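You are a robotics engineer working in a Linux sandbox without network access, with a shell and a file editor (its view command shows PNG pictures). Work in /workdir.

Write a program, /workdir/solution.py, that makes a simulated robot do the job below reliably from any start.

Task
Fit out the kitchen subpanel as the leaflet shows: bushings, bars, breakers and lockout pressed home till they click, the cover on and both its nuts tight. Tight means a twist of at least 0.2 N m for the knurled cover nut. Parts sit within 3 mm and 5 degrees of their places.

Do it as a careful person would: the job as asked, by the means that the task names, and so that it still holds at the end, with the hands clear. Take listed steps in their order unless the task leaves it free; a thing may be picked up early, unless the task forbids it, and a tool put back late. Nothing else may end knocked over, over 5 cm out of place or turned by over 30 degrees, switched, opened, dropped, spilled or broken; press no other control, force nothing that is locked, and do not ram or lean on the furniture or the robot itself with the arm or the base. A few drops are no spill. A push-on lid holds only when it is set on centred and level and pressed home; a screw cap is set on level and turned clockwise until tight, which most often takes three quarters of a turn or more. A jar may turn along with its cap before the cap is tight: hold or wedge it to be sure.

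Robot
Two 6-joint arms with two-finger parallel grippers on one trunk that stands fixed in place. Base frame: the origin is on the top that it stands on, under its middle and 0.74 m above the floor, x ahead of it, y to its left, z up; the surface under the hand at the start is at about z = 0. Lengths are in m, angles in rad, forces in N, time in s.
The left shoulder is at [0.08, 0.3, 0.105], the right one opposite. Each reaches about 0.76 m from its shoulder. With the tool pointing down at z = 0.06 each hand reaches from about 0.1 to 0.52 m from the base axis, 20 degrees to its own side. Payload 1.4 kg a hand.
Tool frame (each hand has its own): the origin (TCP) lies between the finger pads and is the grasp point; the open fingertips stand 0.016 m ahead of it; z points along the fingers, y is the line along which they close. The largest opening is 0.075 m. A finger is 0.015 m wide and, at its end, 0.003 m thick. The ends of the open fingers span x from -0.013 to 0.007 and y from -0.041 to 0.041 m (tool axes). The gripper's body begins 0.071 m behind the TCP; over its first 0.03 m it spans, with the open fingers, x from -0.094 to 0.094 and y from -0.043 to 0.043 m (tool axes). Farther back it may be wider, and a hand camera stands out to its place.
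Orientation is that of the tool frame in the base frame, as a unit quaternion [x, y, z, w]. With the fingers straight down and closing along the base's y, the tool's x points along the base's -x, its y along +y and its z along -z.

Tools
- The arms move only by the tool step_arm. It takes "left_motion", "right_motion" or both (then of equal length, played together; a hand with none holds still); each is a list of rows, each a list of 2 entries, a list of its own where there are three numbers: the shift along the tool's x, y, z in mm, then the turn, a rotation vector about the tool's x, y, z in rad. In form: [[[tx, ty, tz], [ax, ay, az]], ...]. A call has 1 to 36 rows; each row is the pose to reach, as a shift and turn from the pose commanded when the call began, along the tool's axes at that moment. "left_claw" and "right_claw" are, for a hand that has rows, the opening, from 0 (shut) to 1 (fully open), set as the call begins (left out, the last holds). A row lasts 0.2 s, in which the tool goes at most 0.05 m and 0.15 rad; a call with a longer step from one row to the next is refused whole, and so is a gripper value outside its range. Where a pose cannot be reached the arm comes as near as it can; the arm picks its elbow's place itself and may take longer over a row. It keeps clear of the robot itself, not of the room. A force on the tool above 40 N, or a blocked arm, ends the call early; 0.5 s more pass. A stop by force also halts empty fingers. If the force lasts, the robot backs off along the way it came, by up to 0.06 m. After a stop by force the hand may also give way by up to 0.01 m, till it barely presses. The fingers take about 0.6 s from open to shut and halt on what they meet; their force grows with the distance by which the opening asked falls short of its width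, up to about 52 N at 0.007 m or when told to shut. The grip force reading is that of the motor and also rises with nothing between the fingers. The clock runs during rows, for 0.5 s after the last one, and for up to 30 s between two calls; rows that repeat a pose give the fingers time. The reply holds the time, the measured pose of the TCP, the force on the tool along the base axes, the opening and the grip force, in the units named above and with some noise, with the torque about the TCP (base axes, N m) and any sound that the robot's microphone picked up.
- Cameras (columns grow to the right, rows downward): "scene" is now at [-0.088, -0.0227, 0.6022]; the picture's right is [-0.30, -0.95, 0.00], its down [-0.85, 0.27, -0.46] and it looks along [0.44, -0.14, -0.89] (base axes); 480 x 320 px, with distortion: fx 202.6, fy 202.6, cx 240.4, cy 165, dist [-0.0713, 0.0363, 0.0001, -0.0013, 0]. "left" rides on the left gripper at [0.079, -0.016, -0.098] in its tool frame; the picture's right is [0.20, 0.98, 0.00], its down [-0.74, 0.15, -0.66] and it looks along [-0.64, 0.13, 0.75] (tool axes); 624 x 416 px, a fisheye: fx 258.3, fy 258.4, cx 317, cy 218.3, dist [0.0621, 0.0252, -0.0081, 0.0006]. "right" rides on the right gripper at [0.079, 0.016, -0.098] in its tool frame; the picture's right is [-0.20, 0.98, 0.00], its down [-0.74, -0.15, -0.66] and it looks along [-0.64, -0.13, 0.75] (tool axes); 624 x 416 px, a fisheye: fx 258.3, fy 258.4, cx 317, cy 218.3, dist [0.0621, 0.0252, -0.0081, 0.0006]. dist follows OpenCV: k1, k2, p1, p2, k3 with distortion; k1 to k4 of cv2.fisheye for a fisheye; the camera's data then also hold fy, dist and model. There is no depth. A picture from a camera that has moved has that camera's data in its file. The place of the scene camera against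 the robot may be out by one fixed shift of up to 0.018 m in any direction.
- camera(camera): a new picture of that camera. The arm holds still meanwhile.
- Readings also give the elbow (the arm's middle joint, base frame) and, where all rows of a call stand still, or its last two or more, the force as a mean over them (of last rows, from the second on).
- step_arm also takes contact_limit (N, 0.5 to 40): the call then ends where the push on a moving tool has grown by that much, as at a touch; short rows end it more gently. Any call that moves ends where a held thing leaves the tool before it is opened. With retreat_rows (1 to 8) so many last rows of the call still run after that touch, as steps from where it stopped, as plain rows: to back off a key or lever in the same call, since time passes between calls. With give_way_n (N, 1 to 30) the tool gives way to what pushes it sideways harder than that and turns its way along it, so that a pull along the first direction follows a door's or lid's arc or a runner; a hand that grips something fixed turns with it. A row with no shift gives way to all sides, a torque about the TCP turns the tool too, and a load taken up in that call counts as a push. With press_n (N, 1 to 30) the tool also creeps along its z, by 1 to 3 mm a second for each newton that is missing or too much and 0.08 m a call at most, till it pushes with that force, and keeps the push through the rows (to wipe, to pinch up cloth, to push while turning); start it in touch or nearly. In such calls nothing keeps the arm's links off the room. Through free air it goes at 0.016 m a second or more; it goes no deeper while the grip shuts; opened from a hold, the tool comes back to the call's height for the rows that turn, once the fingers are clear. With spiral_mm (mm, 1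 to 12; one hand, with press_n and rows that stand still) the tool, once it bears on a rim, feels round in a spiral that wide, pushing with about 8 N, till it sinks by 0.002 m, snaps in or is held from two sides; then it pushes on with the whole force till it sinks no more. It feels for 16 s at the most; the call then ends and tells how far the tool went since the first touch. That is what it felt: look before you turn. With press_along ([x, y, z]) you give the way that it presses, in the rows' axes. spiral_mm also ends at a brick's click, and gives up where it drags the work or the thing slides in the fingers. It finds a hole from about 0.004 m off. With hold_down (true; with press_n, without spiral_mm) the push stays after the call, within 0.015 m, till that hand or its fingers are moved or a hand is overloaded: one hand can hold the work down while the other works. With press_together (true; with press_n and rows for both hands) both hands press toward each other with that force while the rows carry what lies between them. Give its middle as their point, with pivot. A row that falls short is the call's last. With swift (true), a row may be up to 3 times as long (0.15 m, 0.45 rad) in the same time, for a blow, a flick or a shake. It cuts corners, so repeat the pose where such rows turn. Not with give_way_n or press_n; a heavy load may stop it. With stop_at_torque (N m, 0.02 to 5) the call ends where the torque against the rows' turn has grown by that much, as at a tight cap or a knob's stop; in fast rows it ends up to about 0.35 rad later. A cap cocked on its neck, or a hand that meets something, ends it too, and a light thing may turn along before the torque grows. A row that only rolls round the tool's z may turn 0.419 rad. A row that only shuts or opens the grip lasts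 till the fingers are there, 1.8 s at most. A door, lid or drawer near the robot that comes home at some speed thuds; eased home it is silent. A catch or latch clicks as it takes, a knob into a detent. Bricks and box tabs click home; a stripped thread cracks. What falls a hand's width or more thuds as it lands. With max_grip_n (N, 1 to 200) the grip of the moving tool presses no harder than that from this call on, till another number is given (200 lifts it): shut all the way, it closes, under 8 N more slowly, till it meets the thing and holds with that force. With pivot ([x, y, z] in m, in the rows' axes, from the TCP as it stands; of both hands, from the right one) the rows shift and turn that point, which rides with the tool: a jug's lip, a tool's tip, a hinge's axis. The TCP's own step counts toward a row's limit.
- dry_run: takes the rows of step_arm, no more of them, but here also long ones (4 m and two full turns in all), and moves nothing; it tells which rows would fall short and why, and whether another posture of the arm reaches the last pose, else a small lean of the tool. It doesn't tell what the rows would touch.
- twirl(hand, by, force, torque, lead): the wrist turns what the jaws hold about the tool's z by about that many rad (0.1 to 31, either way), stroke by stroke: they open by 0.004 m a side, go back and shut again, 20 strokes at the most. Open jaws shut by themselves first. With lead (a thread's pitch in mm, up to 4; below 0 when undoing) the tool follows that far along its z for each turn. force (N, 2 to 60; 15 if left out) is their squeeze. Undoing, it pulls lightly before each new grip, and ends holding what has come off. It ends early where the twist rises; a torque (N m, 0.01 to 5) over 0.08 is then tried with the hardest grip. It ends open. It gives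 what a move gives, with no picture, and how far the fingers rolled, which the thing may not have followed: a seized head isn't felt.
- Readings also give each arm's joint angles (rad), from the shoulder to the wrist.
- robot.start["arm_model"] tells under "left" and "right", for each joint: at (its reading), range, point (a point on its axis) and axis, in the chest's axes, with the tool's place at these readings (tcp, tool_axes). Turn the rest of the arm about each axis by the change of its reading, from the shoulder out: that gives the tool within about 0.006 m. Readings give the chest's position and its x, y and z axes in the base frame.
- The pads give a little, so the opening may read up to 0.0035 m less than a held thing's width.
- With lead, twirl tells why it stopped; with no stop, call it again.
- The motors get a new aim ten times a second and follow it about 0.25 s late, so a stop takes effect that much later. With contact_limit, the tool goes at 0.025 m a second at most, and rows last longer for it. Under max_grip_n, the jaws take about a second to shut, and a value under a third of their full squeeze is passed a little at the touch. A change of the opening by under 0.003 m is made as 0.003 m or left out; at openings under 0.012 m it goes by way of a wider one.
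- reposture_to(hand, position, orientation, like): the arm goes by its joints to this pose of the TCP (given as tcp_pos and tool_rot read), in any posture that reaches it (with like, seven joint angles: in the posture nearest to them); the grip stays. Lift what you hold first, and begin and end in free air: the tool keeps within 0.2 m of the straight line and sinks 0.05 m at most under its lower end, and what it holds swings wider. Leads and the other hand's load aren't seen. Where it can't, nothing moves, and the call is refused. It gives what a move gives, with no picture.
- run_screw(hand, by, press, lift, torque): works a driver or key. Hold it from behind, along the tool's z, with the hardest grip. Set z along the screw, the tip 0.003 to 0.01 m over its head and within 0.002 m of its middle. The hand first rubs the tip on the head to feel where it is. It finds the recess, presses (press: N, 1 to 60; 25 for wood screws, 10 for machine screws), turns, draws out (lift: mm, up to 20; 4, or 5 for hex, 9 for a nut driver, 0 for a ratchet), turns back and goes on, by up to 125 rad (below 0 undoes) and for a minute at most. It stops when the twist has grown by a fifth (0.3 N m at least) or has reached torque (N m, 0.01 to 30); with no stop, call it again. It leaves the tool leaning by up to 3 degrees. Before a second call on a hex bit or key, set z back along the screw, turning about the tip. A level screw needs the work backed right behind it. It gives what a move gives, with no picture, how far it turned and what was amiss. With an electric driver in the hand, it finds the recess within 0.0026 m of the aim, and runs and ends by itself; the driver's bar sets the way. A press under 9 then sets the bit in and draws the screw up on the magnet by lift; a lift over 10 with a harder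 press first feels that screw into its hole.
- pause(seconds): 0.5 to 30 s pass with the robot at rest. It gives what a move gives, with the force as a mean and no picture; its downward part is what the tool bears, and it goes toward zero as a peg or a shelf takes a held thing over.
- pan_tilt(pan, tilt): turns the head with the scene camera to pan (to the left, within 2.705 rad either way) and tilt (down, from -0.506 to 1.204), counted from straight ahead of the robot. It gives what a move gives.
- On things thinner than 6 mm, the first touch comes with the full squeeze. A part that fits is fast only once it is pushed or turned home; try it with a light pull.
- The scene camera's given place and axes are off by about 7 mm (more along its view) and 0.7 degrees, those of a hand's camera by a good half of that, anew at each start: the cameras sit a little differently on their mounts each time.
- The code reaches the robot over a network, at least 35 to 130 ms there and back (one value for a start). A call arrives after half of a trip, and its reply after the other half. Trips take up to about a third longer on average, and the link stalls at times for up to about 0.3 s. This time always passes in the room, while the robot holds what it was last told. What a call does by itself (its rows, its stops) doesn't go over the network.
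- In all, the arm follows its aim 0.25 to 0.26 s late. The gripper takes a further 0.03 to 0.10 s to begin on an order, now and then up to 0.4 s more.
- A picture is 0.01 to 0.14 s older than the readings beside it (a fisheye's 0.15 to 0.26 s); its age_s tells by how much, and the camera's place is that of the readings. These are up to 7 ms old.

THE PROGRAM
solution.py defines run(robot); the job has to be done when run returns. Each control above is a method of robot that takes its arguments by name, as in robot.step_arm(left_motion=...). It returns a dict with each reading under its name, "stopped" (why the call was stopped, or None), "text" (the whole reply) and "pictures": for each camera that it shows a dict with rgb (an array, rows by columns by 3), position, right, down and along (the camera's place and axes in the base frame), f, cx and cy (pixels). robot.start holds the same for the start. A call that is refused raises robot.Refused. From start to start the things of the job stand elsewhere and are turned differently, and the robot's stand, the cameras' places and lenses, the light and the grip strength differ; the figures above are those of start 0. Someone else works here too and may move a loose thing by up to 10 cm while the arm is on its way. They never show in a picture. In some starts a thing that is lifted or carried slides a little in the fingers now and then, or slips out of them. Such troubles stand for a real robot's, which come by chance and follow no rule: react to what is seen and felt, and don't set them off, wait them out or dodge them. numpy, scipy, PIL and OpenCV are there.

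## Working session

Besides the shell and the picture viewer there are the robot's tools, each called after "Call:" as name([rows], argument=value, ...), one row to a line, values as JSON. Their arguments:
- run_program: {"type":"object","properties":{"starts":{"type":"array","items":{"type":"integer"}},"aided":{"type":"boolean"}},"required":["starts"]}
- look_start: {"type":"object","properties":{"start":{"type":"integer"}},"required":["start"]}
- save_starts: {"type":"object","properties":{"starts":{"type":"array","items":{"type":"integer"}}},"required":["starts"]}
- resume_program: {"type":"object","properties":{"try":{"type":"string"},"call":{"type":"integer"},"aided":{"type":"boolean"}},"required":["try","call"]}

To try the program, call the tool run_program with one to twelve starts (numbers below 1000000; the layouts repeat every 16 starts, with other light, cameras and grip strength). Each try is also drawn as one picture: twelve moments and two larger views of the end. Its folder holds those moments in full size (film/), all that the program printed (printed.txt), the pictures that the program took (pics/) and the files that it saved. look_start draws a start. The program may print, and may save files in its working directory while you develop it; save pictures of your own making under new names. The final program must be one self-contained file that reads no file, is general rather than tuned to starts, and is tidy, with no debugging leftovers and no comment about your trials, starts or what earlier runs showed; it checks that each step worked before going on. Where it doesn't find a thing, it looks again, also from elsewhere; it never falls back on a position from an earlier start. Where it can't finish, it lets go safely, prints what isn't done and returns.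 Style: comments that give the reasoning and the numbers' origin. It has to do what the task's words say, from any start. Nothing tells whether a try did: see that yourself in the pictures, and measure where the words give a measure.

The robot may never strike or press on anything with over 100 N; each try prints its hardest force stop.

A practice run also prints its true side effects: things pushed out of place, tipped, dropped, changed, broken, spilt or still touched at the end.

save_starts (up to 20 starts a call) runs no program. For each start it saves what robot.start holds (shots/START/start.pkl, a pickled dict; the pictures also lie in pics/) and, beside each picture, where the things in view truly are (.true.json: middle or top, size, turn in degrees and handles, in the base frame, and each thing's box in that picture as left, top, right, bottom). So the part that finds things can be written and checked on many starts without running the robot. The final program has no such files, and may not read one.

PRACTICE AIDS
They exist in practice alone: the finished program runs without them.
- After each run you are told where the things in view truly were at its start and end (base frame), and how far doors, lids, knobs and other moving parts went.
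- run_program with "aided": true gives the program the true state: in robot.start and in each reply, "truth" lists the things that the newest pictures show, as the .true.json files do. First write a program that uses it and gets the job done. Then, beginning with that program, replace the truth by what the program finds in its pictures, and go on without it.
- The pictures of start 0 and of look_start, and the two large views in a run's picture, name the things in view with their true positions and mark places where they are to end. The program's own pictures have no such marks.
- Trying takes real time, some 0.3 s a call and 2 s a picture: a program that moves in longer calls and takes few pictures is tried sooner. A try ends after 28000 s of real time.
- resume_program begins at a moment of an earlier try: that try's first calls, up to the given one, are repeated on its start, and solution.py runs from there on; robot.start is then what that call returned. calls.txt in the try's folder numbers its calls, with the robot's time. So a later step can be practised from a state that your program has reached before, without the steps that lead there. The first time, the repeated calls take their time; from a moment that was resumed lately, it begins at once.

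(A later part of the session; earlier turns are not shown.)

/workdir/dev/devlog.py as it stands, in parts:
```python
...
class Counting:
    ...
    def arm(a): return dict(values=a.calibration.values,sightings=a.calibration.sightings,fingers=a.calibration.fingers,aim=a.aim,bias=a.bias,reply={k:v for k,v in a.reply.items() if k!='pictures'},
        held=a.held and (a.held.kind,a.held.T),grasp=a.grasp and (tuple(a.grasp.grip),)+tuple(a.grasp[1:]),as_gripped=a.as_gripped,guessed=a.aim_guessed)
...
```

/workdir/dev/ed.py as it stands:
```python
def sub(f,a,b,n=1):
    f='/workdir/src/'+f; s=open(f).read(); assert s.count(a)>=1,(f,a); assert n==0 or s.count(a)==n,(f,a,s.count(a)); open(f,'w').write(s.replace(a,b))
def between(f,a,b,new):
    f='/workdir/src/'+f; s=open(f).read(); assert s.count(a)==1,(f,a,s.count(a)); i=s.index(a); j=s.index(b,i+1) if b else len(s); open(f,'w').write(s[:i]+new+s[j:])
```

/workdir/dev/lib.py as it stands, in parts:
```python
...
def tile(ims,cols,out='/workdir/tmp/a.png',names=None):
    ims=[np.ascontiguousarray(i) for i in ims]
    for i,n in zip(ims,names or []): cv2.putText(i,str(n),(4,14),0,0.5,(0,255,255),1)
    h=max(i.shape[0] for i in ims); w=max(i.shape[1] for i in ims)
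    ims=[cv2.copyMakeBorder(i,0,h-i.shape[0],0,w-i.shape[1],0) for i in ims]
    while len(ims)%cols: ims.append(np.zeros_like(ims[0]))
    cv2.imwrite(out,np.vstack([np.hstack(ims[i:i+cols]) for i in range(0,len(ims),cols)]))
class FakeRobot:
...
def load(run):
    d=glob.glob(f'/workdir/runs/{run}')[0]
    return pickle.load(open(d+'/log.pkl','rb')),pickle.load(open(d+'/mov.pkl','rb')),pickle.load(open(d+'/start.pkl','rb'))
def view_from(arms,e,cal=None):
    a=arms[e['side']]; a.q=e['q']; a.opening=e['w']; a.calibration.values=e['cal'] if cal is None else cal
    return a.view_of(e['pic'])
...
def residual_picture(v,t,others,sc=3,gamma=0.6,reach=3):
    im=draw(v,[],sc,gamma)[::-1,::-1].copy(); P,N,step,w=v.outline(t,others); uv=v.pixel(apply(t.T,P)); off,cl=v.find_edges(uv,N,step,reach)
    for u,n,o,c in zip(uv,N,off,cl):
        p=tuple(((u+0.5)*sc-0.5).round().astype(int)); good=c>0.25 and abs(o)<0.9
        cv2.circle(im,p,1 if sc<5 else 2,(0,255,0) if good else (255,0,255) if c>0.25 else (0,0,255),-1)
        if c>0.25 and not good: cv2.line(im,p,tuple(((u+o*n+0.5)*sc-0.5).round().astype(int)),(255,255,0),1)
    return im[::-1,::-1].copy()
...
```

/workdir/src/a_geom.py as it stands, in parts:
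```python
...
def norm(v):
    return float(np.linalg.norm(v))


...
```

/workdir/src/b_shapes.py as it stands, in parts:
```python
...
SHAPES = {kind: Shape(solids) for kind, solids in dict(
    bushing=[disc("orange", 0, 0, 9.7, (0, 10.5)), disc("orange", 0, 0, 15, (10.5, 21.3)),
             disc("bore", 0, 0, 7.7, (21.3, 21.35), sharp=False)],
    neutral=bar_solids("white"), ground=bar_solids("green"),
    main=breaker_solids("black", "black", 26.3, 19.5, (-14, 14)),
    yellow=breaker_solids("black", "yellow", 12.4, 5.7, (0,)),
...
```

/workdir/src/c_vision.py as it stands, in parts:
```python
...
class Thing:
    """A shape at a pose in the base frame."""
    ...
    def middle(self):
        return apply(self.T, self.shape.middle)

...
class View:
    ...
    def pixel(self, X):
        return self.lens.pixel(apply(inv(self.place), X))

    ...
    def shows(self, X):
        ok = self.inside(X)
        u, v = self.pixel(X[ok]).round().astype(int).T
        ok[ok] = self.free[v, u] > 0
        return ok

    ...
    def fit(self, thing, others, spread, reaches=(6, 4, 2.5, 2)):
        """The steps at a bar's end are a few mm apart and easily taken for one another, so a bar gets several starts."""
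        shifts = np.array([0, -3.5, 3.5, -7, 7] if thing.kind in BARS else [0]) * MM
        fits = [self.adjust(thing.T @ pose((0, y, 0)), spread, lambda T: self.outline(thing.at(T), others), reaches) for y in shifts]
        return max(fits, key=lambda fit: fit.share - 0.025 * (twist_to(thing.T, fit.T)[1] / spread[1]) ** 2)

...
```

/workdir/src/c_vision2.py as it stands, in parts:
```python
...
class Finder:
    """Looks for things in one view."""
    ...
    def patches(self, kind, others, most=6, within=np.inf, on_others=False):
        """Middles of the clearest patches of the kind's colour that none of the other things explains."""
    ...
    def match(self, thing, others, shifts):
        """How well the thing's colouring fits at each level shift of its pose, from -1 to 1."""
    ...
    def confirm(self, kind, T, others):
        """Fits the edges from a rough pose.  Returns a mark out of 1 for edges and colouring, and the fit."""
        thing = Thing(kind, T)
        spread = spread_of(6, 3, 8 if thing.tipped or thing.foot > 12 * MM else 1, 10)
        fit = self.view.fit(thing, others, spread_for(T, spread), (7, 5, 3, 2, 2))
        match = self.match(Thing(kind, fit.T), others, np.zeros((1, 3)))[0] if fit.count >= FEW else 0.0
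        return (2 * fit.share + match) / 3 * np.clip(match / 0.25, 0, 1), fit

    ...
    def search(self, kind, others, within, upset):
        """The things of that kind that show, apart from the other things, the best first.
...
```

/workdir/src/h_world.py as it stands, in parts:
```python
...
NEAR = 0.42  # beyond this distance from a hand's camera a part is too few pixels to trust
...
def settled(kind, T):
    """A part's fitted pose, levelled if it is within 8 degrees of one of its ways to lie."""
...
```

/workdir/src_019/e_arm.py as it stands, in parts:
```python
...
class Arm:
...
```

```bash
cd /workdir && cat src/c_vision.py; cat dev/lib.py dev/t50.py
```

```text
# ----------------------------------------------------------------------------
# Seeing: a shape is laid over a picture and moved until its edges lie on the
# picture's edges.  That gives its pose against the camera to a few tenths of a
# millimetre, whatever the arm's readings are worth.
# ----------------------------------------------------------------------------

class Thing:
    """A shape at a pose in the base frame."""

    def __init__(self, kind, T, shape=None):
        self.kind, self.T, self.shape = kind, T, shape or SHAPES[kind]
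        self.seen_in = None  # the view that its pose comes from
        self.facing = 0.0    # how much better it has fitted this way round than turned about
        self.shunned = []    # poses of the hand from which it wasn't seen or wasn't got
        self.unsure = False  # it may have fallen over, so each look tries all the ways to lie
        self.by_box = None   # its pose in the box's axes, if it can only be seen from elsewhere

    def at(self, T):
        return Thing(self.kind, T, self.shape)

    @property
    def middle(self):
        return apply(self.T, self.shape.middle)

    @property
    def foot(self):
        return apply(self.T, self.shape.points)[:, 2].min()

    @property
    def tipped(self):
        return tilt_of(self.T) > 5 * DEG

    def distance(self, points):
        return self.shape.distance(apply(inv(self.T), points))


# share: how many of the edge points that should show were found; count: how many should show.
Fit = namedtuple("Fit", "T information share count")
Trace = namedtuple("Trace", "depth thing solid tint")


class View:
    """A picture, where its camera is believed to be, and which pixels the hand leaves free."""

    def __init__(self, pic, place):
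        self.lens, self.place = Lens(pic), place
        self.rgb = pic["rgb"].astype(np.float32)
        self.light = tint(cv2.GaussianBlur(self.rgb, (0, 0), 0.8))[..., 0]
        self.free = np.ones(self.rgb.shape[:2], np.uint8)
        if self.lens.fisheye:  # its picture is a disc as wide as the frame
            self.free = cv2.circle(0 * self.free, self.lens.c.round().astype(int), self.lens.size[0] // 2 - 6, 1, -1)

    def pixel(self, X):
        return self.lens.pixel(apply(inv(self.place), X))

    def rays(self, uv):
        return self.lens.ray(uv) @ self.place[:3, :3].T

    def hide(self, points, rim=2):
        """Marks what a convex body with these points hides."""
        hull = cv2.convexHull(self.pixel(points).round().astype(np.int32))
        cv2.fillConvexPoly(self.free, hull, 0)
        cv2.polylines(self.free, [hull], True, 0, 2 * rim)

    def inside(self, X):
        X = apply(inv(self.place), X)
        uv = self.lens.pixel(X)
        return (X[:, 2] > 0.3 * np.linalg.norm(X, axis=1)) & (uv > 2).all(1) & (uv < np.subtract(self.lens.size, 3)).all(1)

    def shows(self, X):
        ok = self.inside(X)
        u, v = self.pixel(X[ok]).round().astype(int).T
        ok[ok] = self.free[v, u] > 0
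        return ok

    def trace(self, things, uv):
        """What the pixels should show if the things stood on the bare bench."""
        rays, eye, n = self.rays(uv), self.place[:3, 3], len(uv)
        out = Trace(np.full(n, np.inf), np.full(n, -1), np.zeros(n, int), np.tile(tint(COLOURS["wood"]), (n, 1)))
        for i, thing in enumerate(things):
            to = thing.middle - eye
            near = np.flatnonzero(to @ to - np.maximum(rays @ to, 0) ** 2 < thing.shape.radius ** 2)
            if len(near):
                depth, solid, face = thing.shape.cast(apply(inv(thing.T), eye), rays[near] @ thing.T[:3, :3])
                first = depth < out.depth[near]
                near, solid, top = near[first], solid[first], np.abs(thing.T[2, :3]).argmax()
                out.depth[near], out.thing[near], out.solid[near] = depth[first], i, solid
                out.tint[near] = thing.shape.tint[solid] - thing.shape.shade[solid] * (face[first, None] != top)
        return out

    def normals(self, X, D):
        """The pixels of edge points, the normals of their edges, and how broadside the edges are seen."""
        uv = self.pixel(X)
        along = (self.pixel(X + 1e-4 * D) - uv) / 1e-4
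        broad = np.linalg.norm(along, axis=1) * np.linalg.norm(X - self.place[:3, 3], axis=1) / self.lens.f[0]
        return uv, unit(along)[:, ::-1] * (-1, 1), broad

    def outline(self, thing, others):
        """The thing's edge points that should show as a step in colour:
        points, normals in the picture, the steps, and weights."""
        eye = self.place[:3, 3]
        edges = thing.shape.edges(apply(inv(thing.T), eye))
        shown = self.shows(apply(thing.T, edges[0]))
        P, D, K, weight = (column[shown] for column in edges)
        X = apply(thing.T, P)
        uv, N, broad = self.normals(X, D @ thing.T[:3, :3].T)
        hits = self.trace([thing] + others, np.vstack([uv + s * N for s in (-0.3, 0.3, -1.6, 1.6)]))
        depth, which, solid, colour = (a.reshape(4, len(P), *a.shape[1:]) for a in hits)
        own = (which[:2] == 0) & (solid[:2] == K)
        hidden = ~own & (depth[:2] < np.linalg.norm(X - eye, axis=1) - 3 * MM)
        # The lens blurs edges that lie close together into one step, of which this edge must make a fair part.
        own_step, step = colour[1] - colour[0], colour[3] - colour[2]
        alone = np.linalg.norm(step - own_step, axis=1) < 0.5 * np.linalg.norm(step, axis=1)
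        # A mere change of shade carries a gleam and shifts with the light.
        mere_shade = np.abs(own_step[:, 1:]).max(1) + np.maximum(np.abs(own_step[:, 0]) - SHADE, 0) < 1e-3
        ok = own.any(0) & ~hidden.any(0) & (broad > 0.3) & (np.linalg.norm(step, axis=1) > 0.17) \
            & (alone | ~mere_shade & ((own_step * step).sum(1) > 0.35 * (step ** 2).sum(1)))
        # Bare metal mirrors the room, so only the picture can tell on which side of its edge it is brighter.
        shiny = thing.shape.shiny[K] & ok
        if shiny.any():
            before, after = (map_coordinates(self.light, (uv + s * N)[shiny].T[::-1], order=1, mode="nearest") for s in (-2, 2))
            step[shiny, 0] = after - before
            step[shiny] = unit(step[shiny] + 1e-6) * np.maximum(np.linalg.norm(step[shiny], axis=1, keepdims=True), 0.25)
        return P[ok], N[ok], step[ok], (weight * np.minimum(1, broad) * np.where(alone & (shiny | ~mere_shade), 1, 0.3))[ok]

    def find_edges(self, uv, N, step, reach):
        """Along each normal: how far off the expected step in colour lies, and how clear it is."""
        s = np.arange(-reach - 1.5, reach + 1.6, 0.5)
        profile = 0
        for aside in (-1, 0, 1):
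            at = (uv[:, None] + s[:, None] * N[:, None] + aside * (N[:, None, ::-1] * (1, -1))).astype(np.float32)
            profile = profile + cv2.remap(self.rgb, at, None, cv2.INTER_CUBIC, borderMode=cv2.BORDER_REPLICATE) / 3
        colour, s, i = tint(np.maximum(profile, 0)), s[2:-2], np.arange(len(uv))
        # The lens spreads an edge so that about 0.45 of a sure step lies within two pixels.
        rise = np.einsum("nsc,nc->ns", colour[:, 4:] - colour[:, :-4], step / (0.45 * (step ** 2).sum(1) + 1e-9)[:, None])
        peak = np.pad((rise[:, 1:-1] >= rise[:, :-2]) & (rise[:, 1:-1] > rise[:, 2:]), ((0, 0), (1, 1)))
        score = peak * np.clip(rise, 0, 1) * np.exp(-0.5 * (s / reach) ** 2)
        j = score.argmax(1)
        # In logs the peak leans to the dark side, so the edge is placed by the plain values.
        across = profile[i, np.minimum(j + 5, len(s) + 3)] - profile[i, np.maximum(j - 1, 0)]
        plain = np.einsum("nsc,nc->ns", profile[:, 4:] - profile[:, :-4], across)
        mass = np.maximum(plain - 0.5 * plain[i, j, None], 0) * (np.abs(s - s[j, None]) <= 1.6)
        found = (score[i, j] > 0.12) & (mass.sum(1) > 0)
        return (mass * s).sum(1) / (mass.sum(1) + 1e-9), found * np.clip(rise[i, j], 0, 1)

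    def adjust(self, T, spread, outline, reaches):
        """Moves the pose T, known to within `spread` (a twist of sigmas), onto the picture's edges,
        seeking them within ever fewer pixels."""
        start, prior = T, np.diag(np.asarray(spread, float) ** -2.0)
        fit = Fit(T, np.zeros((6, 6)), 0.0, 0)
        for reach in reaches:
            P, N, step, weight = outline(T)
            if len(P) < 10:
                return Fit(T, np.zeros((6, 6)), 0.0, len(P))
            local = inv(self.place) @ T
            X = apply(local, P)
            off, clear = self.find_edges(self.lens.pixel(X), N, step, reach)
            A = np.einsum("na,nak->nk", N, self.lens.slope(X)) @ local[:3, :3]
            J, d = np.c_[A, np.cross(P, A)], np.zeros(6)
            # An edge is good to half a pixel, but neighbours err alike: count 60 points at most.
            trust, weight = weight, weight * clear * min(1, 60 / weight.sum()) / 0.5 ** 2
            for scale in reach * np.array([1.0, 0.6, 0.4, 0.3, 0.3]):
                w = weight / (1 + ((off - J @ d) / scale) ** 2) ** 2
                information = (J.T * w) @ J
                d = np.linalg.solve(information + prior, J.T @ (w * off) + prior @ twist_to(T, start))
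            T = moved(T, d)
            fit = Fit(T, information, float(np.average((np.abs(off - J @ d) < 0.9) & (clear > 0.25), weights=trust)), len(P))
        return fit

    def fit(self, thing, others, spread, reaches=(6, 4, 2.5, 2)):
        """The steps at a bar's end are a few mm apart and easily taken for one another, so a bar gets several starts."""
        shifts = np.array([0, -3.5, 3.5, -7, 7] if thing.kind in BARS else [0]) * MM
        fits = [self.adjust(thing.T @ pose((0, y, 0)), spread, lambda T: self.outline(thing.at(T), others), reaches) for y in shifts]
        return max(fits, key=lambda fit: fit.share - 0.025 * (twist_to(thing.T, fit.T)[1] / spread[1]) ** 2)

    def edges_on(self, thing, others):
        """Like `outline`, but the edges that this very picture shows on the thing, screws and print included."""
        root = np.sqrt(cv2.GaussianBlur(self.rgb, (0, 0), 0.8) + 12)  # in roots the grain is the same everywhere
        gy, gx = np.gradient(root, axis=(0, 1))
        strength = np.sqrt((gx * gx + gy * gy).sum(2))
        v, u = np.nonzero((strength > 0.16) & (self.free > 0))
        turn = np.arctan2(2 * (gx * gy).sum(2), (gx * gx - gy * gy).sum(2))[v, u] / 2
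        uv, N = np.c_[u, v].astype(float), np.c_[np.cos(turn), np.sin(turn)]

        def beside(image, s):
            return map_coordinates(image, (uv + s * N).T[::-1], order=1, mode="nearest")

        ridge = strength[v, u] > np.maximum(beside(strength, -1), beside(strength, 1))
        uv, N = uv[ridge], N[ridge]
        step = np.stack([beside(channel, 2) - beside(channel, -2) for channel in np.moveaxis(tint(root ** 2 - 12), 2, 0)], 1)
        off, clear = self.find_edges(uv, N, step, 1.5)
        uv = uv + off[:, None] * N
        sides = [self.trace([thing] + others, uv + s * N) for s in (-2.5, 0, 2.5)]
        depth = np.min([np.where(side.thing == 0, side.depth, np.inf) for side in sides], 0)
        ok = np.isfinite(depth) & (clear > 0.5) & (np.abs(off) < 1)
        P = apply(inv(thing.T), self.place[:3, 3] + self.rays(uv[ok]) * depth[ok, None])
        return P, N[ok], step[ok], np.minimum(1, np.linalg.norm(step[ok], axis=1) / 0.3)


def spread_of(shift, height, tilt, turn):
    """Sigmas of a pose, from mm and degrees."""
    return np.array([shift * MM, shift * MM, height * MM, tilt * DEG, tilt * DEG, turn * DEG])


def spread_for(T, spread):
    """Sigmas along and about the outer axes, as sigmas in T's own."""
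    return np.sqrt(np.kron(np.eye(2), T[:3, :3].T) ** 2 @ spread ** 2)
import os,sys,pickle,json,glob,time
os.environ['OMP_NUM_THREADS']='1'; os.environ['OPENBLAS_NUM_THREADS']='1'
for _f in sorted(glob.glob('/workdir/src/*.py')): exec(compile(open(_f).read(),_f,'exec'))
np.set_printoptions(suppress=True,linewidth=190,precision=3)
TW=np.array([1000]*3+[1/DEG]*3)
NAME={'subpanel cover':'cover','cable bushing':'bushing','white neutral bar':'neutral','green ground bar':'ground','wide main breaker':'main','yellow topped breaker':'yellow','blue topped breaker':'blue','white topped breaker':'white','knurled cover nut':'nut'}
def start(s): return pickle.load(open(f'/workdir/shots/{s}/start.pkl','rb'))
def truth(s):
    th={}
    for c in ('scene','left','right'):
        for t in json.load(open(f'/workdir/shots/{s%16}/pics/000_{c}.true.json'))['things']:
            if t['name'] in NAME: th[(NAME[t['name']],tuple(t['centre']))]=t['yaw']+90
    return [Thing(k[0],flat(k[1][0],k[1][1],v*DEG)) for k,v in th.items()]
def draw(view,things,sc=2,gamma=0.75,pts=()):
    im=cv2.resize(view.rgb[...,::-1],None,fx=sc,fy=sc,interpolation=cv2.INTER_CUBIC); im=np.clip((np.maximum(im,0)/255.)**gamma*270,0,255).astype(np.uint8)
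    for t in things:
        P=view.outline(t,[o for o in things if o is not t])[0]
        for u in view.pixel(apply(t.T,P)): cv2.circle(im,tuple(((u+0.5)*sc-0.5).round().astype(int)),1 if sc>3 else 0,(255,0,255),-1)
    for u in pts: cv2.circle(im,tuple(((u+0.5)*sc-0.5).round().astype(int)),1 if sc>3 else 0,(0,255,255),-1)
    return np.ascontiguousarray(im[::-1,::-1] if view.lens.fisheye else im)
def tile(ims,cols,out='/workdir/tmp/a.png',names=None):
    ims=[np.ascontiguousarray(i) for i in ims]
    for i,n in zip(ims,names or []): cv2.putText(i,str(n),(4,14),0,0.5,(0,255,255),1)
    h=max(i.shape[0] for i in ims); w=max(i.shape[1] for i in ims)
    ims=[cv2.copyMakeBorder(i,0,h-i.shape[0],0,w-i.shape[1],0) for i in ims]
    while len(ims)%cols: ims.append(np.zeros_like(ims[0]))
    cv2.imwrite(out,np.vstack([np.hstack(ims[i:i+cols]) for i in range(0,len(ims),cols)]))
class FakeRobot:
    def __init__(self,st): self.start=st
def dev_picture(*a): pass
def dev_print(*a): print(*a)
def dev_tag(*a): pass
def dev_checkpoint(*a): pass
def dev_move(*a): pass
def load(run):
    d=glob.glob(f'/workdir/runs/{run}')[0]
    return pickle.load(open(d+'/log.pkl','rb')),pickle.load(open(d+'/mov.pkl','rb')),pickle.load(open(d+'/start.pkl','rb'))
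def view_from(arms,e,cal=None):
    a=arms[e['side']]; a.q=e['q']; a.opening=e['w']; a.calibration.values=e['cal'] if cal is None else cal
    return a.view_of(e['pic'])
def labelled():
    for e in pickle.load(open('/workdir/tmp/set.pkl','rb')):
        v=View(e['pic'],e['place']); v.free=e['free']
        loose=[]
        for k,T,sh in e['loose']:
            t=Thing(k,T); t.sh=sh; loose.append(t)
        yield e,v,[Thing(k,T) for k,T in e['fixed']],loose
def dev_candidate(*a): pass
def world_of(run,i):
    """the World at picture i: fitted steps are read from dev.txt"""
    import re
    log,mov,st=load(run); arms={k:Arm(FakeRobot(st),k) for k in ('left','right')}; return log,arms,fitted_at(run)
def fitted_at(run):
    import re
    out=[]; k=None
    for l in open(glob.glob(f'/workdir/runs/{run}')[0]+'/dev.txt'):
        if '=====' in l: k=int(l.split('=====')[1].split()[0])
        if 'DONE' in l: out.append((int(re.search(r' p(\d+)',l).group(1)),k))
    return out
def box_at(log,arms,fitted,i):
    w=World(list(arms.values())); w.box=Thing('box',log[min(i,len(log)-1)]['things'][0][1])
    for p,k in fitted:
        if p<=i: w.add_to_box(STEPS[k])
    return w
def residual_picture(v,t,others,sc=3,gamma=0.6,reach=3):
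    im=draw(v,[],sc,gamma)[::-1,::-1].copy(); P,N,step,w=v.outline(t,others); uv=v.pixel(apply(t.T,P)); off,cl=v.find_edges(uv,N,step,reach)
    for u,n,o,c in zip(uv,N,off,cl):
        p=tuple(((u+0.5)*sc-0.5).round().astype(int)); good=c>0.25 and abs(o)<0.9
        cv2.circle(im,p,1 if sc<5 else 2,(0,255,0) if good else (255,0,255) if c>0.25 else (0,0,255),-1)
        if c>0.25 and not good: cv2.line(im,p,tuple(((u+o*n+0.5)*sc-0.5).round().astype(int)),(255,255,0),1)
    return im[::-1,::-1].copy()
_BOXES={}
def box_shape(fitted):
    key=tuple(fitted)
    if key not in _BOXES:
        w=World([]); w.box=Thing('box',np.eye(4))
        for k in fitted: w.add_to_box(STEPS[k])
        _BOXES[key]=w.box.shape
    return _BOXES[key]
def set2():
    for e in pickle.load(open('/workdir/tmp/set2.pkl','rb')):
        v=View(e['pic'],e['place']); v.free=e['free']
        yield e,v,Thing('box',e['box'],box_shape(e['fitted'])),[Thing(*t) for t in e['things']],[Thing(*t) for t in e['held']]
def dev_trouble(t): print('TROUBLE',t)
def job_for(s):
    job=Job(FakeRobot(start(s))); w=job.world; b,l=pickle.load(open('/workdir/tmp/layouts2.pkl','rb'))[s]
    w.box,w.leaflet,w.loose=Thing('box',b),Thing('leaflet',l),truth(s); return job
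from lib import *
job=job_for(1); arm=job.right
for kind in ('yellow','main','bushing','nut','lockout','neutral'):
    ups=[u for u,_ in RESTS[kind][1:]]+([(0,np.sin(a),np.cos(a)) for a in (0.5,0.8,1.1)] if kind=='yellow' else [])
    for up in ups:
        t=time.time(); G=pinches(arm,kind,tuple(up)); lying=laid(kind,turn_onto(up,UP))
        print(kind,np.round(up,2),len(G),f'{time.time()-t:.1f}s')
        seen=set()
        for g in G:
            r=next(releases_for(arm,kind,g.hold,g.grip)); T=lying@g.hold; U=r.T@g.hold
            key=(g.grip.width,round(r.cost/2),np.sign(T[2,0].round(2)))
            if key in seen or r.cost>=2*dict(RESTS[kind]).get(up,1): continue
            seen.add(key)
            print('    cost %.2f w %.1f low %.1f pad at'%(g.cost,g.grip.width,g.grip.low),(apply(g.hold,(MM,0,11*MM))*1000).round(),'pick lean %.0f (x up %.2f) place lean %.0f side %.0f'%(np.arccos(-T[2,2])/DEG,T[2,0],np.arccos(-U[2,2])/DEG,np.arcsin(U[2,1])/DEG),'release %.2f up'%r.cost,r.T[2,:3].round(2))
```

```bash
cd /workdir && grep -h "set down at" runs/01[3-9]*/dev.txt | cut -c1-150 | head -30; grep -n "def free_spots" -A22 src_019/j_job.py | cut -c1-190; cat dev/t9.py
```

```text
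[412s p71 m187]   set down at [0.18 0.02 0.  ] 30 0.26
[851s p121 m422]   set down at [0.2  0.04 0.  ] -150 0.21
[853s p122 m423]   set down at [0.2  0.04 0.  ] -150 0.21
[933s p130 m456]   set down at [ 0.18 -0.24  0.  ] -135 0.41
[1208s p143 m565]   set down at [0.2  0.04 0.  ] -15 0.21
[552s p85 m256]   set down at [0.18 0.06 0.  ] 180 0.27
[997s p136 m506]   set down at [0.2  0.06 0.  ] -30 0.23
[367s p49 m172]   set down at [0.16 0.02 0.  ] -150 0.27
[771s p96 m395]   set down at [0.2  0.08 0.  ] -60 0.24
[833s p103 m427]   set down at [0.2  0.04 0.  ] -45 0.23
[1101s p118 m548]   set down at [0.2  0.04 0.  ] -45 0.23
[357s p47 m163]   set down at [0.18 0.02 0.  ] 30 0.3
[482s p60 m230]   set down at [ 0.14 -0.42  0.  ] -60 0.9
[968s p115 m489]   set down at [0.2  0.04 0.  ] -165 0.29
[1216s p125 m598]   set down at [0.2  0.04 0.  ] 0 0.26
[382s p54 m167]   set down at [0.2  0.04 0.  ] 0 0.3
[864s p109 m447]   set down at [0.2  0.04 0.  ] -30 0.27
[366s p51 m163]   set down at [0.18 0.   0.  ] 60 0.42
[1022s p110 m513]   set down at [0.2  0.04 0.  ] -45 0.27
[392s p51 m172]   set down at [0.18 0.06 0.  ] 180 0.31
[360s p48 m175]   set down at [0.2  0.04 0.  ] 0 0.3
[826s p99 m438]   set down at [0.2  0.04 0.  ] -30 0.27
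[1113s p114 m539]   set down at [0.2  0.04 0.  ] -105 0.31
192:    def free_spots(self, kind, near):
193-        """Poses on the bench, nearest to a point first, with a finger's room all round the part."""
194-        shape, things = SHAPES[kind], self.world.things()
195-        outline = np.c_[grid(*(np.linspace(-h, h, 2 + int(h / 0.008)) for h in shape.half[:2]))]
196-        spots = CELLS[on_bench(CELLS[:, :2] + 0.06) & on_bench(CELLS[:, :2] - 0.06)]
197-        spots = [spot for spot in spots if min(norm(spot - arm.chain.base) for arm in self.arms) > 0.18]
198-        for x, y, _ in sorted(spots, key=lambda spot: norm(spot[:2] - near[:2])):
199-            for yaw in np.array([0, -30, 30, -60, 60, 90] if MARKS[kind].period else [0]) * DEG:
200-                T = flat(x, y, yaw)
201-                skirt = np.c_[outline, np.full((len(outline), 2), 0.012)]
202-                if clearance(placed(T, skirt), things) > 0.016:
203-                    yield T
204-
205-    def set_down(self, arm, then):
206-        """Sets the held part on the bench where the right hand can take it easily."""
207-        dev_tag("set down")  #DEV
208-        kind, grasp, best = arm.held.kind, arm.grasp, (np.inf, None)
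209-        between = (self.world.box.T[:3, 3] + arm.chain.base) / 2
210-        for T in itertools.islice(self.free_spots(kind, between), 400):
211-            cost, place = best_place(arm, kind, inv(arm.held.T), grasp.grip, same_places(kind, T), self.obstacles(arm), 15 * MM)
212-            if cost < best[0] and (again := best_grasp(self.right, Thing(kind, place), self.obstacles(self.right), then, best[0] - cost)):
213-                best = (cost + again.cost, place)
214-            if best[0] < 0.45:
exec(open('/workdir/dev/lib.py').read())
for s in [int(a) for a in sys.argv[1:]] or range(16):
    job=job_for(s); w=job.world; out=[]; t0=time.time()
    for stp in STEPS[:-1]:
        then=job.cost_of_fitting(stp)
        ways = [(job.right, then), (job.right, ferrying), (job.left, ferrying)]
        parts=w.of_kind(stp.kind)
        if not parts: out.append('?'+stp.kind); w.add_to_box(stp); continue
        plans = [(grasp.cost, part, k, grasp) for part in parts for k,(arm, after) in enumerate(ways) if (grasp := best_grasp(arm, part, job.obstacles(arm, part), after))]
        if plans:
            c,part,k,g=min(plans,key=lambda p:p[0])
            out.append(f"{stp.kind[:3]}{['',':R',':L'][k]}{GRIPS[stp.kind].index(g.grip) or ''}:{np.arccos(-g.hold[2,2]):.1f}/{norm(twist_to(g.hold,g.reach)[3:]):.1f}".replace(':0.0/0.0','').replace('0.','.'))
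        else:
            part=parts[0]; t1=time.time(); r=[(a.side,job.plan_rake(a,part)) for a in job.arms]
            out.append(f"[{stp.kind} {part.T[:2,3]} r={min(norm((part.T[:3,3]-a.chain.base)) for a in job.arms):.3f} rake {[(s_,p[2],round(np.arccos(-p[0][2,2]),1),p[3][:2]) for s_,p in r if p]} {time.time()-t1:.0f}s]")
        w.loose.remove(part); w.add_to_box(stp)
    print(s,' '.join(out),round(time.time()-t0),flush=True)
```

```bash
cd /workdir && cat src/d_body.py
```

```text
# ----------------------------------------------------------------------------
# The robot's body: where an arm is for given joint angles, and what room it needs.
# ----------------------------------------------------------------------------

# The hand as the controller counts it when it keeps the robot clear of itself, fitted to within 5 mm to where
# dry_run falls short.  Centres and radii (mm) at a finger's tip, root and heel, the slide's end, the body and the camera.
HULL = np.array([(-3.6, 0, 0, 21), (-4, 10.3, -59, 26.2), (-51.5, 0, -58, 34.5), (2.5, 44.5, -78, 8),
                 (-35.6, 0, -85, 49.3), (82.6, 19.4, -114.7, 24.5)]) * MM


class Chain:
    """One arm's kinematics in closed form.  The six angles are: swing about the base, rise of the
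    upper arm, bend of the elbow, bend of the wrist, sideways lean and roll of the tool."""

    def __init__(self, model, chest):
        used = [0, 1, 3, 4, 5, 6]  # the model's third joint is fixed
        point, axis = np.array(model["point"])[used] + chest, np.array(model["axis"])[used]
        tool = pose(np.array(model["tcp"]) + chest, Rotation.from_matrix(np.array(model["tool_axes"]).T).as_matrix())
        wrist = point[5] + axis[5] * (axis[5] @ (point[4] - point[5]))  # where the last two axes meet
        self.base, self.wrist = point[0] * (1, 1, 0), apply(inv(tool), wrist)
        out = unit((wrist - self.base) * (1, 1, 0))
        in_plane = np.c_[(np.vstack([point[1:4], wrist]) - self.base) @ out, np.r_[point[1:4, 2], wrist[2]]]
        self.shoulder, self.links = in_plane[0], np.linalg.norm(np.diff(in_plane, axis=0), axis=1)
        rising = np.cross(out, UP)
        sense = np.sign((axis * [UP, rising, rising, rising, out, -tool[:3, 2]]).sum(1))
        ends = self.solve(tool) + (sense * (np.array(model["range"])[used].T - np.array(model["at"])[used]))
        self.low, self.high = ends.min(0), ends.max(0)

    def solve(self, T):
        """The angles for a tool pose.  Beyond reach the elbow's angle passes its limit."""
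        x, y, z = T[:3, :3] @ self.wrist + T[:3, 3] - self.base
        swing = math.atan2(y, x)
        M = rot(-swing * UP) @ T[:3, :3] * (-1, 1, -1)
        lean, side, roll = math.atan2(-M[0, 2], M[2, 2]), -math.asin(np.clip(M[1, 2], -1, 1)), math.atan2(M[1, 0], M[1, 1])
        a, b, c = self.links
        r, h = math.hypot(x, y) - c * math.sin(lean) - self.shoulder[0], z + c * math.cos(lean) - self.shoulder[1]
        cosine = (r * r + h * h - a * a - b * b) / (2 * a * b)
        elbow = -math.acos(max(cosine, -1)) if cosine < 1 else cosine - 1
        rise = math.atan2(h, r) - math.atan2(b * math.sin(elbow), a + b * math.cos(elbow))
        return np.array([swing, rise, elbow, lean - rise - elbow, side, roll])

    def bones(self, q):
        """The shoulder, elbow, wrist joint and wrist centre."""
        slopes = np.cumsum(q[1:4]) - (0, 0, np.pi / 2)
        r = self.shoulder[0] + np.cumsum(np.r_[0, self.links * np.cos(slopes)])
        z = self.shoulder[1] + np.cumsum(np.r_[0, self.links * np.sin(slopes)])
        return self.base + np.c_[r * math.cos(q[0]), r * math.sin(q[0]), z]

    def tool(self, q):
        R = rot(UP * q[0]) @ rot((0, -q[1:4].sum(), 0)) @ rot((q[4], 0, 0)) @ hand_down(q[5])
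        return pose(self.bones(q)[3] - R @ self.wrist, R)

    def slack(self, q):
        """How far the nearest joint is from its limit.  A nearly straight elbow counts as a limit too."""
        return min((q - self.low).min(), (self.high - q).min(), -0.3 - q[2])

    def own_room(self, q, opening):
        """How far the hand stays outside the room that the controller keeps round the upper arm and the base plate."""
        fingers = HULL[:4] + np.outer((1, 1, 1, 0), (0, opening / 2, 0, 0))
        hull = placed(self.tool(q), np.vstack([fingers, fingers * (1, -1, 1, 1), HULL[4:]]))
        plate = self.base + np.array([(13, -80, 48), (13, 80, 48)]) * MM
        gaps = []
        for (a, b), radius in ((self.bones(q)[:2], 39.5 * MM), (plate, 20.5 * MM)):
            nearest = a + np.outer(np.clip((hull[:, :3] - a) @ (b - a) / norm(b - a) ** 2, 0, 1), b - a)
            gaps.append((np.linalg.norm(hull[:, :3] - nearest, axis=1) - hull[:, 3]).min() - radius)
        return min(gaps)

    def spheres(self, q):
        """The forearm and the wrist motor, which sticks out ahead: rows of centre and radius."""
        _, elbow, joint, wrist = self.bones(q)
        lean = q[1:4].sum()
        ahead = np.array([math.cos(q[0]) * math.cos(lean), math.sin(q[0]) * math.cos(lean), math.sin(lean)])
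        centres = np.vstack([np.linspace(elbow, joint, 7), wrist + np.outer((0, 0.035, 0.07), ahead)])
        return np.c_[centres, np.full(len(centres), 0.043)]


FULL_OPENING = 0.075

# A finger's cross-sections in tool axes (mm): z, back edge x, front edge x, and its inner and outer face
# counted outward from the pad.  The first table is measured from its outline in the hand cameras, the
# second by touching it to an edge: it is felt 2 mm sooner than seen, and has a heel that the camera misses.
FINGER = np.array([(15.3, -4.8, 7, 0, 2.3), (-11, -27.3, 7, 0, 7.1), (-50.3, -64.4, 7, 3.2, 23.4), (-71, -85, 7, 3.2, 30)]) * MM
FELT_FINGER = np.array([(17.5, -4.8, 7, 0, 2.3), (-9, -28, 7, 0, 6.8), (-33, -51, 7, 2, 16.5), (-49, -92, 7, 3.2, 23),
                        (-71, -94, 7, 3.2, 30)]) * MM
TIP = FELT_FINGER[0, 0]
# The slide that carries the fingers, from the figures given for the gripper's body.
SLIDE = np.array(list(itertools.product(np.linspace(-0.085, 0, 6), np.linspace(-0.06, 0.06, 7), [-0.083])))


def skin_between(a, b, spacing):
    """Points on the skin of the left-hand finger, shut, between two of its cross-sections."""
    points = []
    for z, back, front, inner, outer in np.linspace(a, b, 2 + int(np.abs(a - b).max() / spacing)):
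        xs, ys = np.linspace(back, front, 2 + int((front - back) / spacing)), np.linspace(inner, outer, 2 + int((outer - inner) / spacing))
        points += [(x, y, z) for x in xs for y in ys if x in (xs[0], xs[-1]) or y in (ys[0], ys[-1])]
    return np.array(points)


SEEN_SKIN = [skin_between(a, b, 8 * MM) for a, b in zip(FINGER, FINGER[1:])]
FELT_SKIN = [skin_between(a, b, s * MM) for a, b, s in zip(FELT_FINGER, FELT_FINGER[1:], (4, 6, 9, 14))]


def finger_points(opening, skin=FELT_SKIN):
    return [(piece + (0, opening / 2, 0)) * (1, side, 1) for side in (-1, 1) for piece in skin]


def finger_outline(opening):
    """Points and directions round the fingers' ends, as their own camera sees them."""
    z, back, front, inner, outer = FINGER[:3].T
    loop = np.vstack([np.c_[front, outer, z][::-1], [(front[0], 0, z[0])], np.c_[back, inner, z]])
    points, directions = [], []
    for side in (-1, 1):
        corners = (loop + (0, opening / 2, 0)) * (1, side, 1)
        for a, b, n, part in zip(corners, corners[1:], (20, 14, 1, 5, 14, 10), (1, 1, 1, 1, 1, 0.6)):
            points.append(a + np.outer((np.arange(n) + 0.5) / n * part, b - a))
            directions.append(np.tile(side * unit(b - a), (n, 1)))
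    return np.vstack(points), np.vstack(directions)


def hand_spheres(opening, camera):
    """The hand in tool axes as rows of centre and radius: fingers, slide, motor, camera and its stick."""
    groups = [(np.vstack(finger_points(opening)), 0.0), (SLIDE, 0.013),
              (np.array([(-0.044, 0, z) for z in (-0.11, -0.14)]), 0.04),
              (camera[None, :3, 3] - 0.008 * camera[:3, 2], 0.021),
              (np.linspace(camera[:3, 3] - 0.03 * camera[:3, 2], (-0.03, 0, -0.13), 5), 0.012)]
    return np.vstack([np.c_[centres, np.full(len(centres), r)] for centres, r in groups])


def placed(T, spheres):
    return np.c_[apply(T, spheres[:, :3]), spheres[:, 3]]


def clearance(spheres, things, enough=0.03):
    """The least distance from the spheres to the things, up to `enough`."""
    least = enough
    for thing in things:
        local = apply(inv(thing.T), spheres[:, :3])
        near = (np.abs(local - thing.shape.middle) - thing.shape.half).max(1) - spheres[:, 3] < least
        if near.any():
            least = min(least, (thing.shape.distance(local[near]) - spheres[near, 3]).min())
    return least


class Calibration:
    """What lies between an arm's readings and where it truly is.  It is fitted to sightings of the
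    box, which is screwed to the bench, and of the arm's own fingers."""

    # Sigmas before any sighting.  The cameras' are those given; the joints' cover the stated 2 to 6 degrees.
    SPREAD = np.r_[np.full(6, 2.5 * DEG),         # each joint's offset
                   np.full(4, 1.5 * DEG),         # four joints' sag under the arm's weight
                   spread_of(20, 1, 1, 1)[:3],    # the base's shift against where the box is taken to be
                   spread_of(5, 5, 0.4, 0.4)]     # the camera's shift and turn on its mount
    UNEXPLAINED = spread_of(0.5, 0.5, 0.15, 0.15)  # what this model leaves over in one sighting

    def __init__(self, chain, camera):
        self.chain, self.given_camera = chain, camera
        self.values = np.zeros(len(self.SPREAD))
        self.sightings, self.fingers = [], None

    def _error(self, q, values):
        rise, slope, lean = np.cumsum(q[1:4])
        levers = (0, math.cos(rise) + math.cos(slope) - 1, math.cos(slope) + math.sin(lean) / 2 - 1,
                  math.sin(lean) * math.cos(q[4]), math.sin(q[4]) * math.cos(lean), 0)
        return values[:6] + np.r_[0, values[6:10], 0] * levers

    def tool(self, q, values=None):
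        """Where the tool is when the joints read q."""
        values = self.values if values is None else values
        return shifted(self.chain.tool(q + self._error(q, values)), values[10:13])

    def solve(self, T):
        """What the joints read when the tool is at T."""
        true = self.chain.solve(shifted(T, -self.values[10:13]))
        return true - self._error(true - self._error(true, self.values), self.values)

    def camera(self, values=None):
        """The camera in tool axes."""
        return moved(self.given_camera, (self.values if values is None else values)[13:])

    def note_box(self, q, view, fit):
        """Keeps one sighting: the box as the camera saw it with the joints at q."""
        seen = inv(view.place) @ fit.T
        self.sightings.append((q, seen, self._weight(seen, fit.information, self.UNEXPLAINED)))

    def note_fingers(self, view, fit):
        seen = inv(view.place) @ fit.T
        self.fingers = (seen, self._weight(seen, fit.information, self.UNEXPLAINED / 3))

    @staticmethod
    def _weight(seen, information, noise):
        """Turns a twist at the camera into errors of unit size."""
        R, p = seen[:3, :3], seen[:3, 3]
        to_camera = np.block([[R, np.cross(p, R.T).T], [np.zeros((3, 3)), R]])
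        covariance = to_camera @ np.linalg.inv(information + np.eye(6)) @ to_camera.T + np.diag(noise ** 2)
        return np.linalg.inv(np.linalg.cholesky(covariance))

    def refit(self, box):
        def errors(values):
            camera = self.camera(values)
            rows = [w @ twist_to(self.tool(q, values) @ camera, box @ inv(seen)) for q, seen, w in self.sightings[-40:]]
            rows = [row / (1 + row @ row / 20) ** 0.25 for row in rows]  # a bad sighting must not pull hard
            if self.fingers:
                rows.append(self.fingers[1] @ twist_to(camera, inv(self.fingers[0])))
            return np.concatenate(rows + [values / self.SPREAD])

        self.values = least_squares(errors, self.values, x_scale=self.SPREAD, method="lm", ftol=1e-3).x
```

```bash
cd /workdir/dev && python - <<'E'
from ed import *
sub('j_job.py','''        spots = [spot for spot in spots if min(norm(spot - arm.chain.base) for arm in self.arms) > 0.18]
''','''        feet = np.array([arm.chain.base for arm in self.arms] + [SHAPES["mast"].middle * (1, 1, 0)])  # a hand needs room by these
        spots = [spot for spot in spots if spot[0] > 0.13 and np.linalg.norm(feet - spot, axis=1).min() > 0.18]
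''',1)
E
cat > t51.py <<'E'
from lib import *
run='023_start33'; log,mov,st=load(run); arms={k:Arm(FakeRobot(st),k) for k in ('left','right')}
truth={'yellow':(0.049,-0.123),'bushing':(0.17,-0.08),'nut':(0.161,0.029),'main':(0.074,-0.478),'blue':(0.094,-0.041)}
first={'yellow':3,'bushing':11,'nut':20,'main':33,'blue':41}
for i,e in enumerate(log):
    v=view_from(arms,e); things=[Thing(k,T) for k,T in e['things']]; f=Finder(v)
    if e['held']: continue
    for kind,xy in truth.items():
        if i<first[kind]: continue
        X=np.array([[*xy,0.015]]); d=norm(X[0]-v.place[:3,3])
        if not v.shows(X)[0] or d>NEAR: continue
        others=[t for t in things if not (t.kind==kind and norm(t.middle[:2]-xy)<0.05)]
        t0=time.time(); found=f.search(kind,others,NEAR,True)
        print(i,kind,'d %.2f'%d,[(p.middle.round(3).tolist(),settled(kind,p.T)[2,:3].round(2).tolist(),round(p.foot*1000),round(f.confirm(kind,p.T,others)[0],2)) for p in found],'%.1fs'%(time.time()-t0))
E
python t51.py
```

```text
4 yellow d 0.22 [([0.057, -0.121, 0.015], [0.0, 1.0, 0.0], 2, np.float64(0.57))] 0.9s
5 yellow d 0.22 [([0.056, -0.123, 0.013], [-0.0, 1.0, 0.0], -2, np.float64(0.81))] 1.0s
12 bushing d 0.20 [([0.181, -0.08, 0.012], [0.89, 0.0, 0.45], -2, np.float64(0.88))] 1.1s
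13 bushing d 0.20 [([0.18, -0.08, 0.014], [0.98, -0.0, 0.21], -1, np.float64(0.9))] 0.7s
14 yellow d 0.22 [([0.057, -0.122, 0.016], [-0.0, 1.0, 0.0], 1, np.float64(0.7))] 0.9s
14 bushing d 0.20 [([0.181, -0.082, 0.011], [0.89, 0.0, 0.45], -2, np.float64(0.88))] 0.7s
15 yellow d 0.24 [([0.057, -0.124, 0.016], [-0.0, 1.0, -0.0], 1, np.float64(0.56))] 0.9s
15 bushing d 0.26 [([0.183, -0.077, 0.008], [0.89, -0.0, 0.45], -6, np.float64(0.88))] 1.4s
21 bushing d 0.21 [([0.179, -0.082, 0.008], [0.89, 0.0, 0.45], -5, np.float64(0.9))] 0.8s
21 nut d 0.22 [([0.168, 0.027, 0.012], [1.0, 0.0, 0.0], -1, np.float64(0.91))] 0.4s
26 yellow d 0.30 [([0.056, -0.125, 0.005], [-0.0, 1.0, 0.0], -10, np.float64(0.8))] 2.1s
26 bushing d 0.30 [([0.181, -0.084, 0.004], [0.89, 0.0, 0.45], -9, np.float64(0.87))] 1.0s
26 nut d 0.25 [([0.167, 0.029, 0.012], [1.0, -0.0, 0.0], -1, np.float64(0.94))] 0.5s
27 bushing d 0.25 [([0.179, -0.081, 0.011], [1.0, -0.0, -0.0], -5, np.float64(0.79))] 1.3s
34 main d 0.22 [([0.077, -0.481, 0.029], [-0.0, 1.0, -0.0], 0, np.float64(0.59))] 2.1s
35 main d 0.21 [] 4.5s
36 main d 0.21 [] 1.0s
42 yellow d 0.22 [] 2.8s
42 bushing d 0.21 [([0.18, -0.075, 0.009], [0.89, -0.0, 0.45], -4, np.float64(0.77))] 0.9s
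42 nut d 0.28 [([0.17, 0.035, 0.013], [1.0, 0.0, -0.0], 0, np.float64(0.92)), ([0.17, 0.006, 0.035], [1.0, 0.0, 0.0], 22, np.float64(0.7))] 0.6s
42 blue d 0.24 [([0.102, -0.039, 0.041], [1.0, -0.0, 0.0], 3, np.float64(0.59))] 2.1s
43 yellow d 0.21 [([0.057, -0.123, 0.012], [-0.0, 1.0, 0.0], -5, np.float64(0.71))] 1.8s
43 bushing d 0.27 [([0.182, -0.078, 0.011], [0.89, 0.0, 0.45], -3, np.float64(0.9))] 1.0s
43 nut d 0.30 [([0.172, 0.032, 0.013], [1.0, -0.0, 0.0], 0, np.float64(0.92))] 0.6s
43 blue d 0.24 [([0.105, -0.039, 0.038], [1.0, 0.0, 0.0], 0, np.float64(0.64))] 1.1s
44 yellow d 0.24 [([0.057, -0.122, 0.014], [-0.0, 1.0, 0.0], 0, np.float64(0.71))] 1.9s
44 bushing d 0.29 [([0.184, -0.074, 0.008], [0.89, -0.0, 0.45], -6, np.float64(0.81))] 1.0s
44 nut d 0.37 [([0.171, 0.034, 0.012], [1.0, -0.0, 0.0], 0, np.float64(0.93))] 0.6s
44 blue d 0.30 [([0.104, -0.036, 0.037], [1.0, -0.0, 0.0], -1, np.float64(0.68))] 2.1s
```

```bash
cd /workdir/dev && cat > t52.py <<'E'
from lib import *
run='023_start33'; log,mov,st=load(run); arms={k:Arm(FakeRobot(st),k) for k in ('left','right')}
def get(i,kind,xy):
    e=log[i]; v=view_from(arms,e); things=[Thing(k,T) for k,T in e['things']]
    return v,Finder(v),[t for t in things if not (t.kind==kind and norm(t.middle[:2]-xy)<0.05)]
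ims=[];names=[]
for kind,xy,i0,idx in (('yellow',(0.049,-0.123),5,(4,15,42)),('main',(0.074,-0.478),34,(34,35,36)),('blue',(0.094,-0.041),44,(42,43))):
    v,f,o=get(i0,kind,xy); T=f.search(kind,o,NEAR,True)[0].T
    for i in idx:
        v,f,o=get(i,kind,xy); mark,fit=f.confirm(kind,T,o); t=Thing(kind,fit.T)
        m=f.match(t,o,np.zeros((1,3)))[0]
        print(i,kind,round(mark,2),round(fit.share,2),fit.count,round(m,2),'patches',[p[:2].round(3) for p in f.patches(kind,o,within=NEAR,on_others=True)])
        im=residual_picture(v,t,o,sc=3); u=(np.array(v.lens.size)-v.pixel(t.middle[None])[0])*3; u=u.astype(int).clip(230,None)
        ims.append(im[u[1]-230:u[1]+230,u[0]-230:u[0]+230]); names.append(i)
tile(ims,4,names=names)
E
python t52.py
```

```text
4 yellow 0.58 0.7 234 0.35 patches [array([ 0.08 , -0.124])]
15 yellow 0.58 0.64 199 0.44 patches [array([ 0.076, -0.128])]
42 yellow 0.16 0.62 216 0.09 patches [array([ 0.096, -0.14 ]), array([ 0.172, -0.012]), array([ 0.08 , -0.108])]
34 main 0.59 0.59 204 0.58 patches [array([ 0.08 , -0.484]), array([ 0.128, -0.512])]
35 main 0.63 0.69 239 0.52 patches [array([ 0.092, -0.48 ]), array([ 0.184, -0.248]), array([ 0.072, -0.428]), array([ 0.14 , -0.508])]
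36 main 0.33 0.59 203 0.18 patches [array([ 0.088, -0.492])]
42 blue 0.59 0.7 229 0.36 patches [array([ 0.112, -0.04 ]), array([ 0.124, -0.072])]
43 blue 0.64 0.77 196 0.38 patches [array([ 0.112, -0.056])]
```

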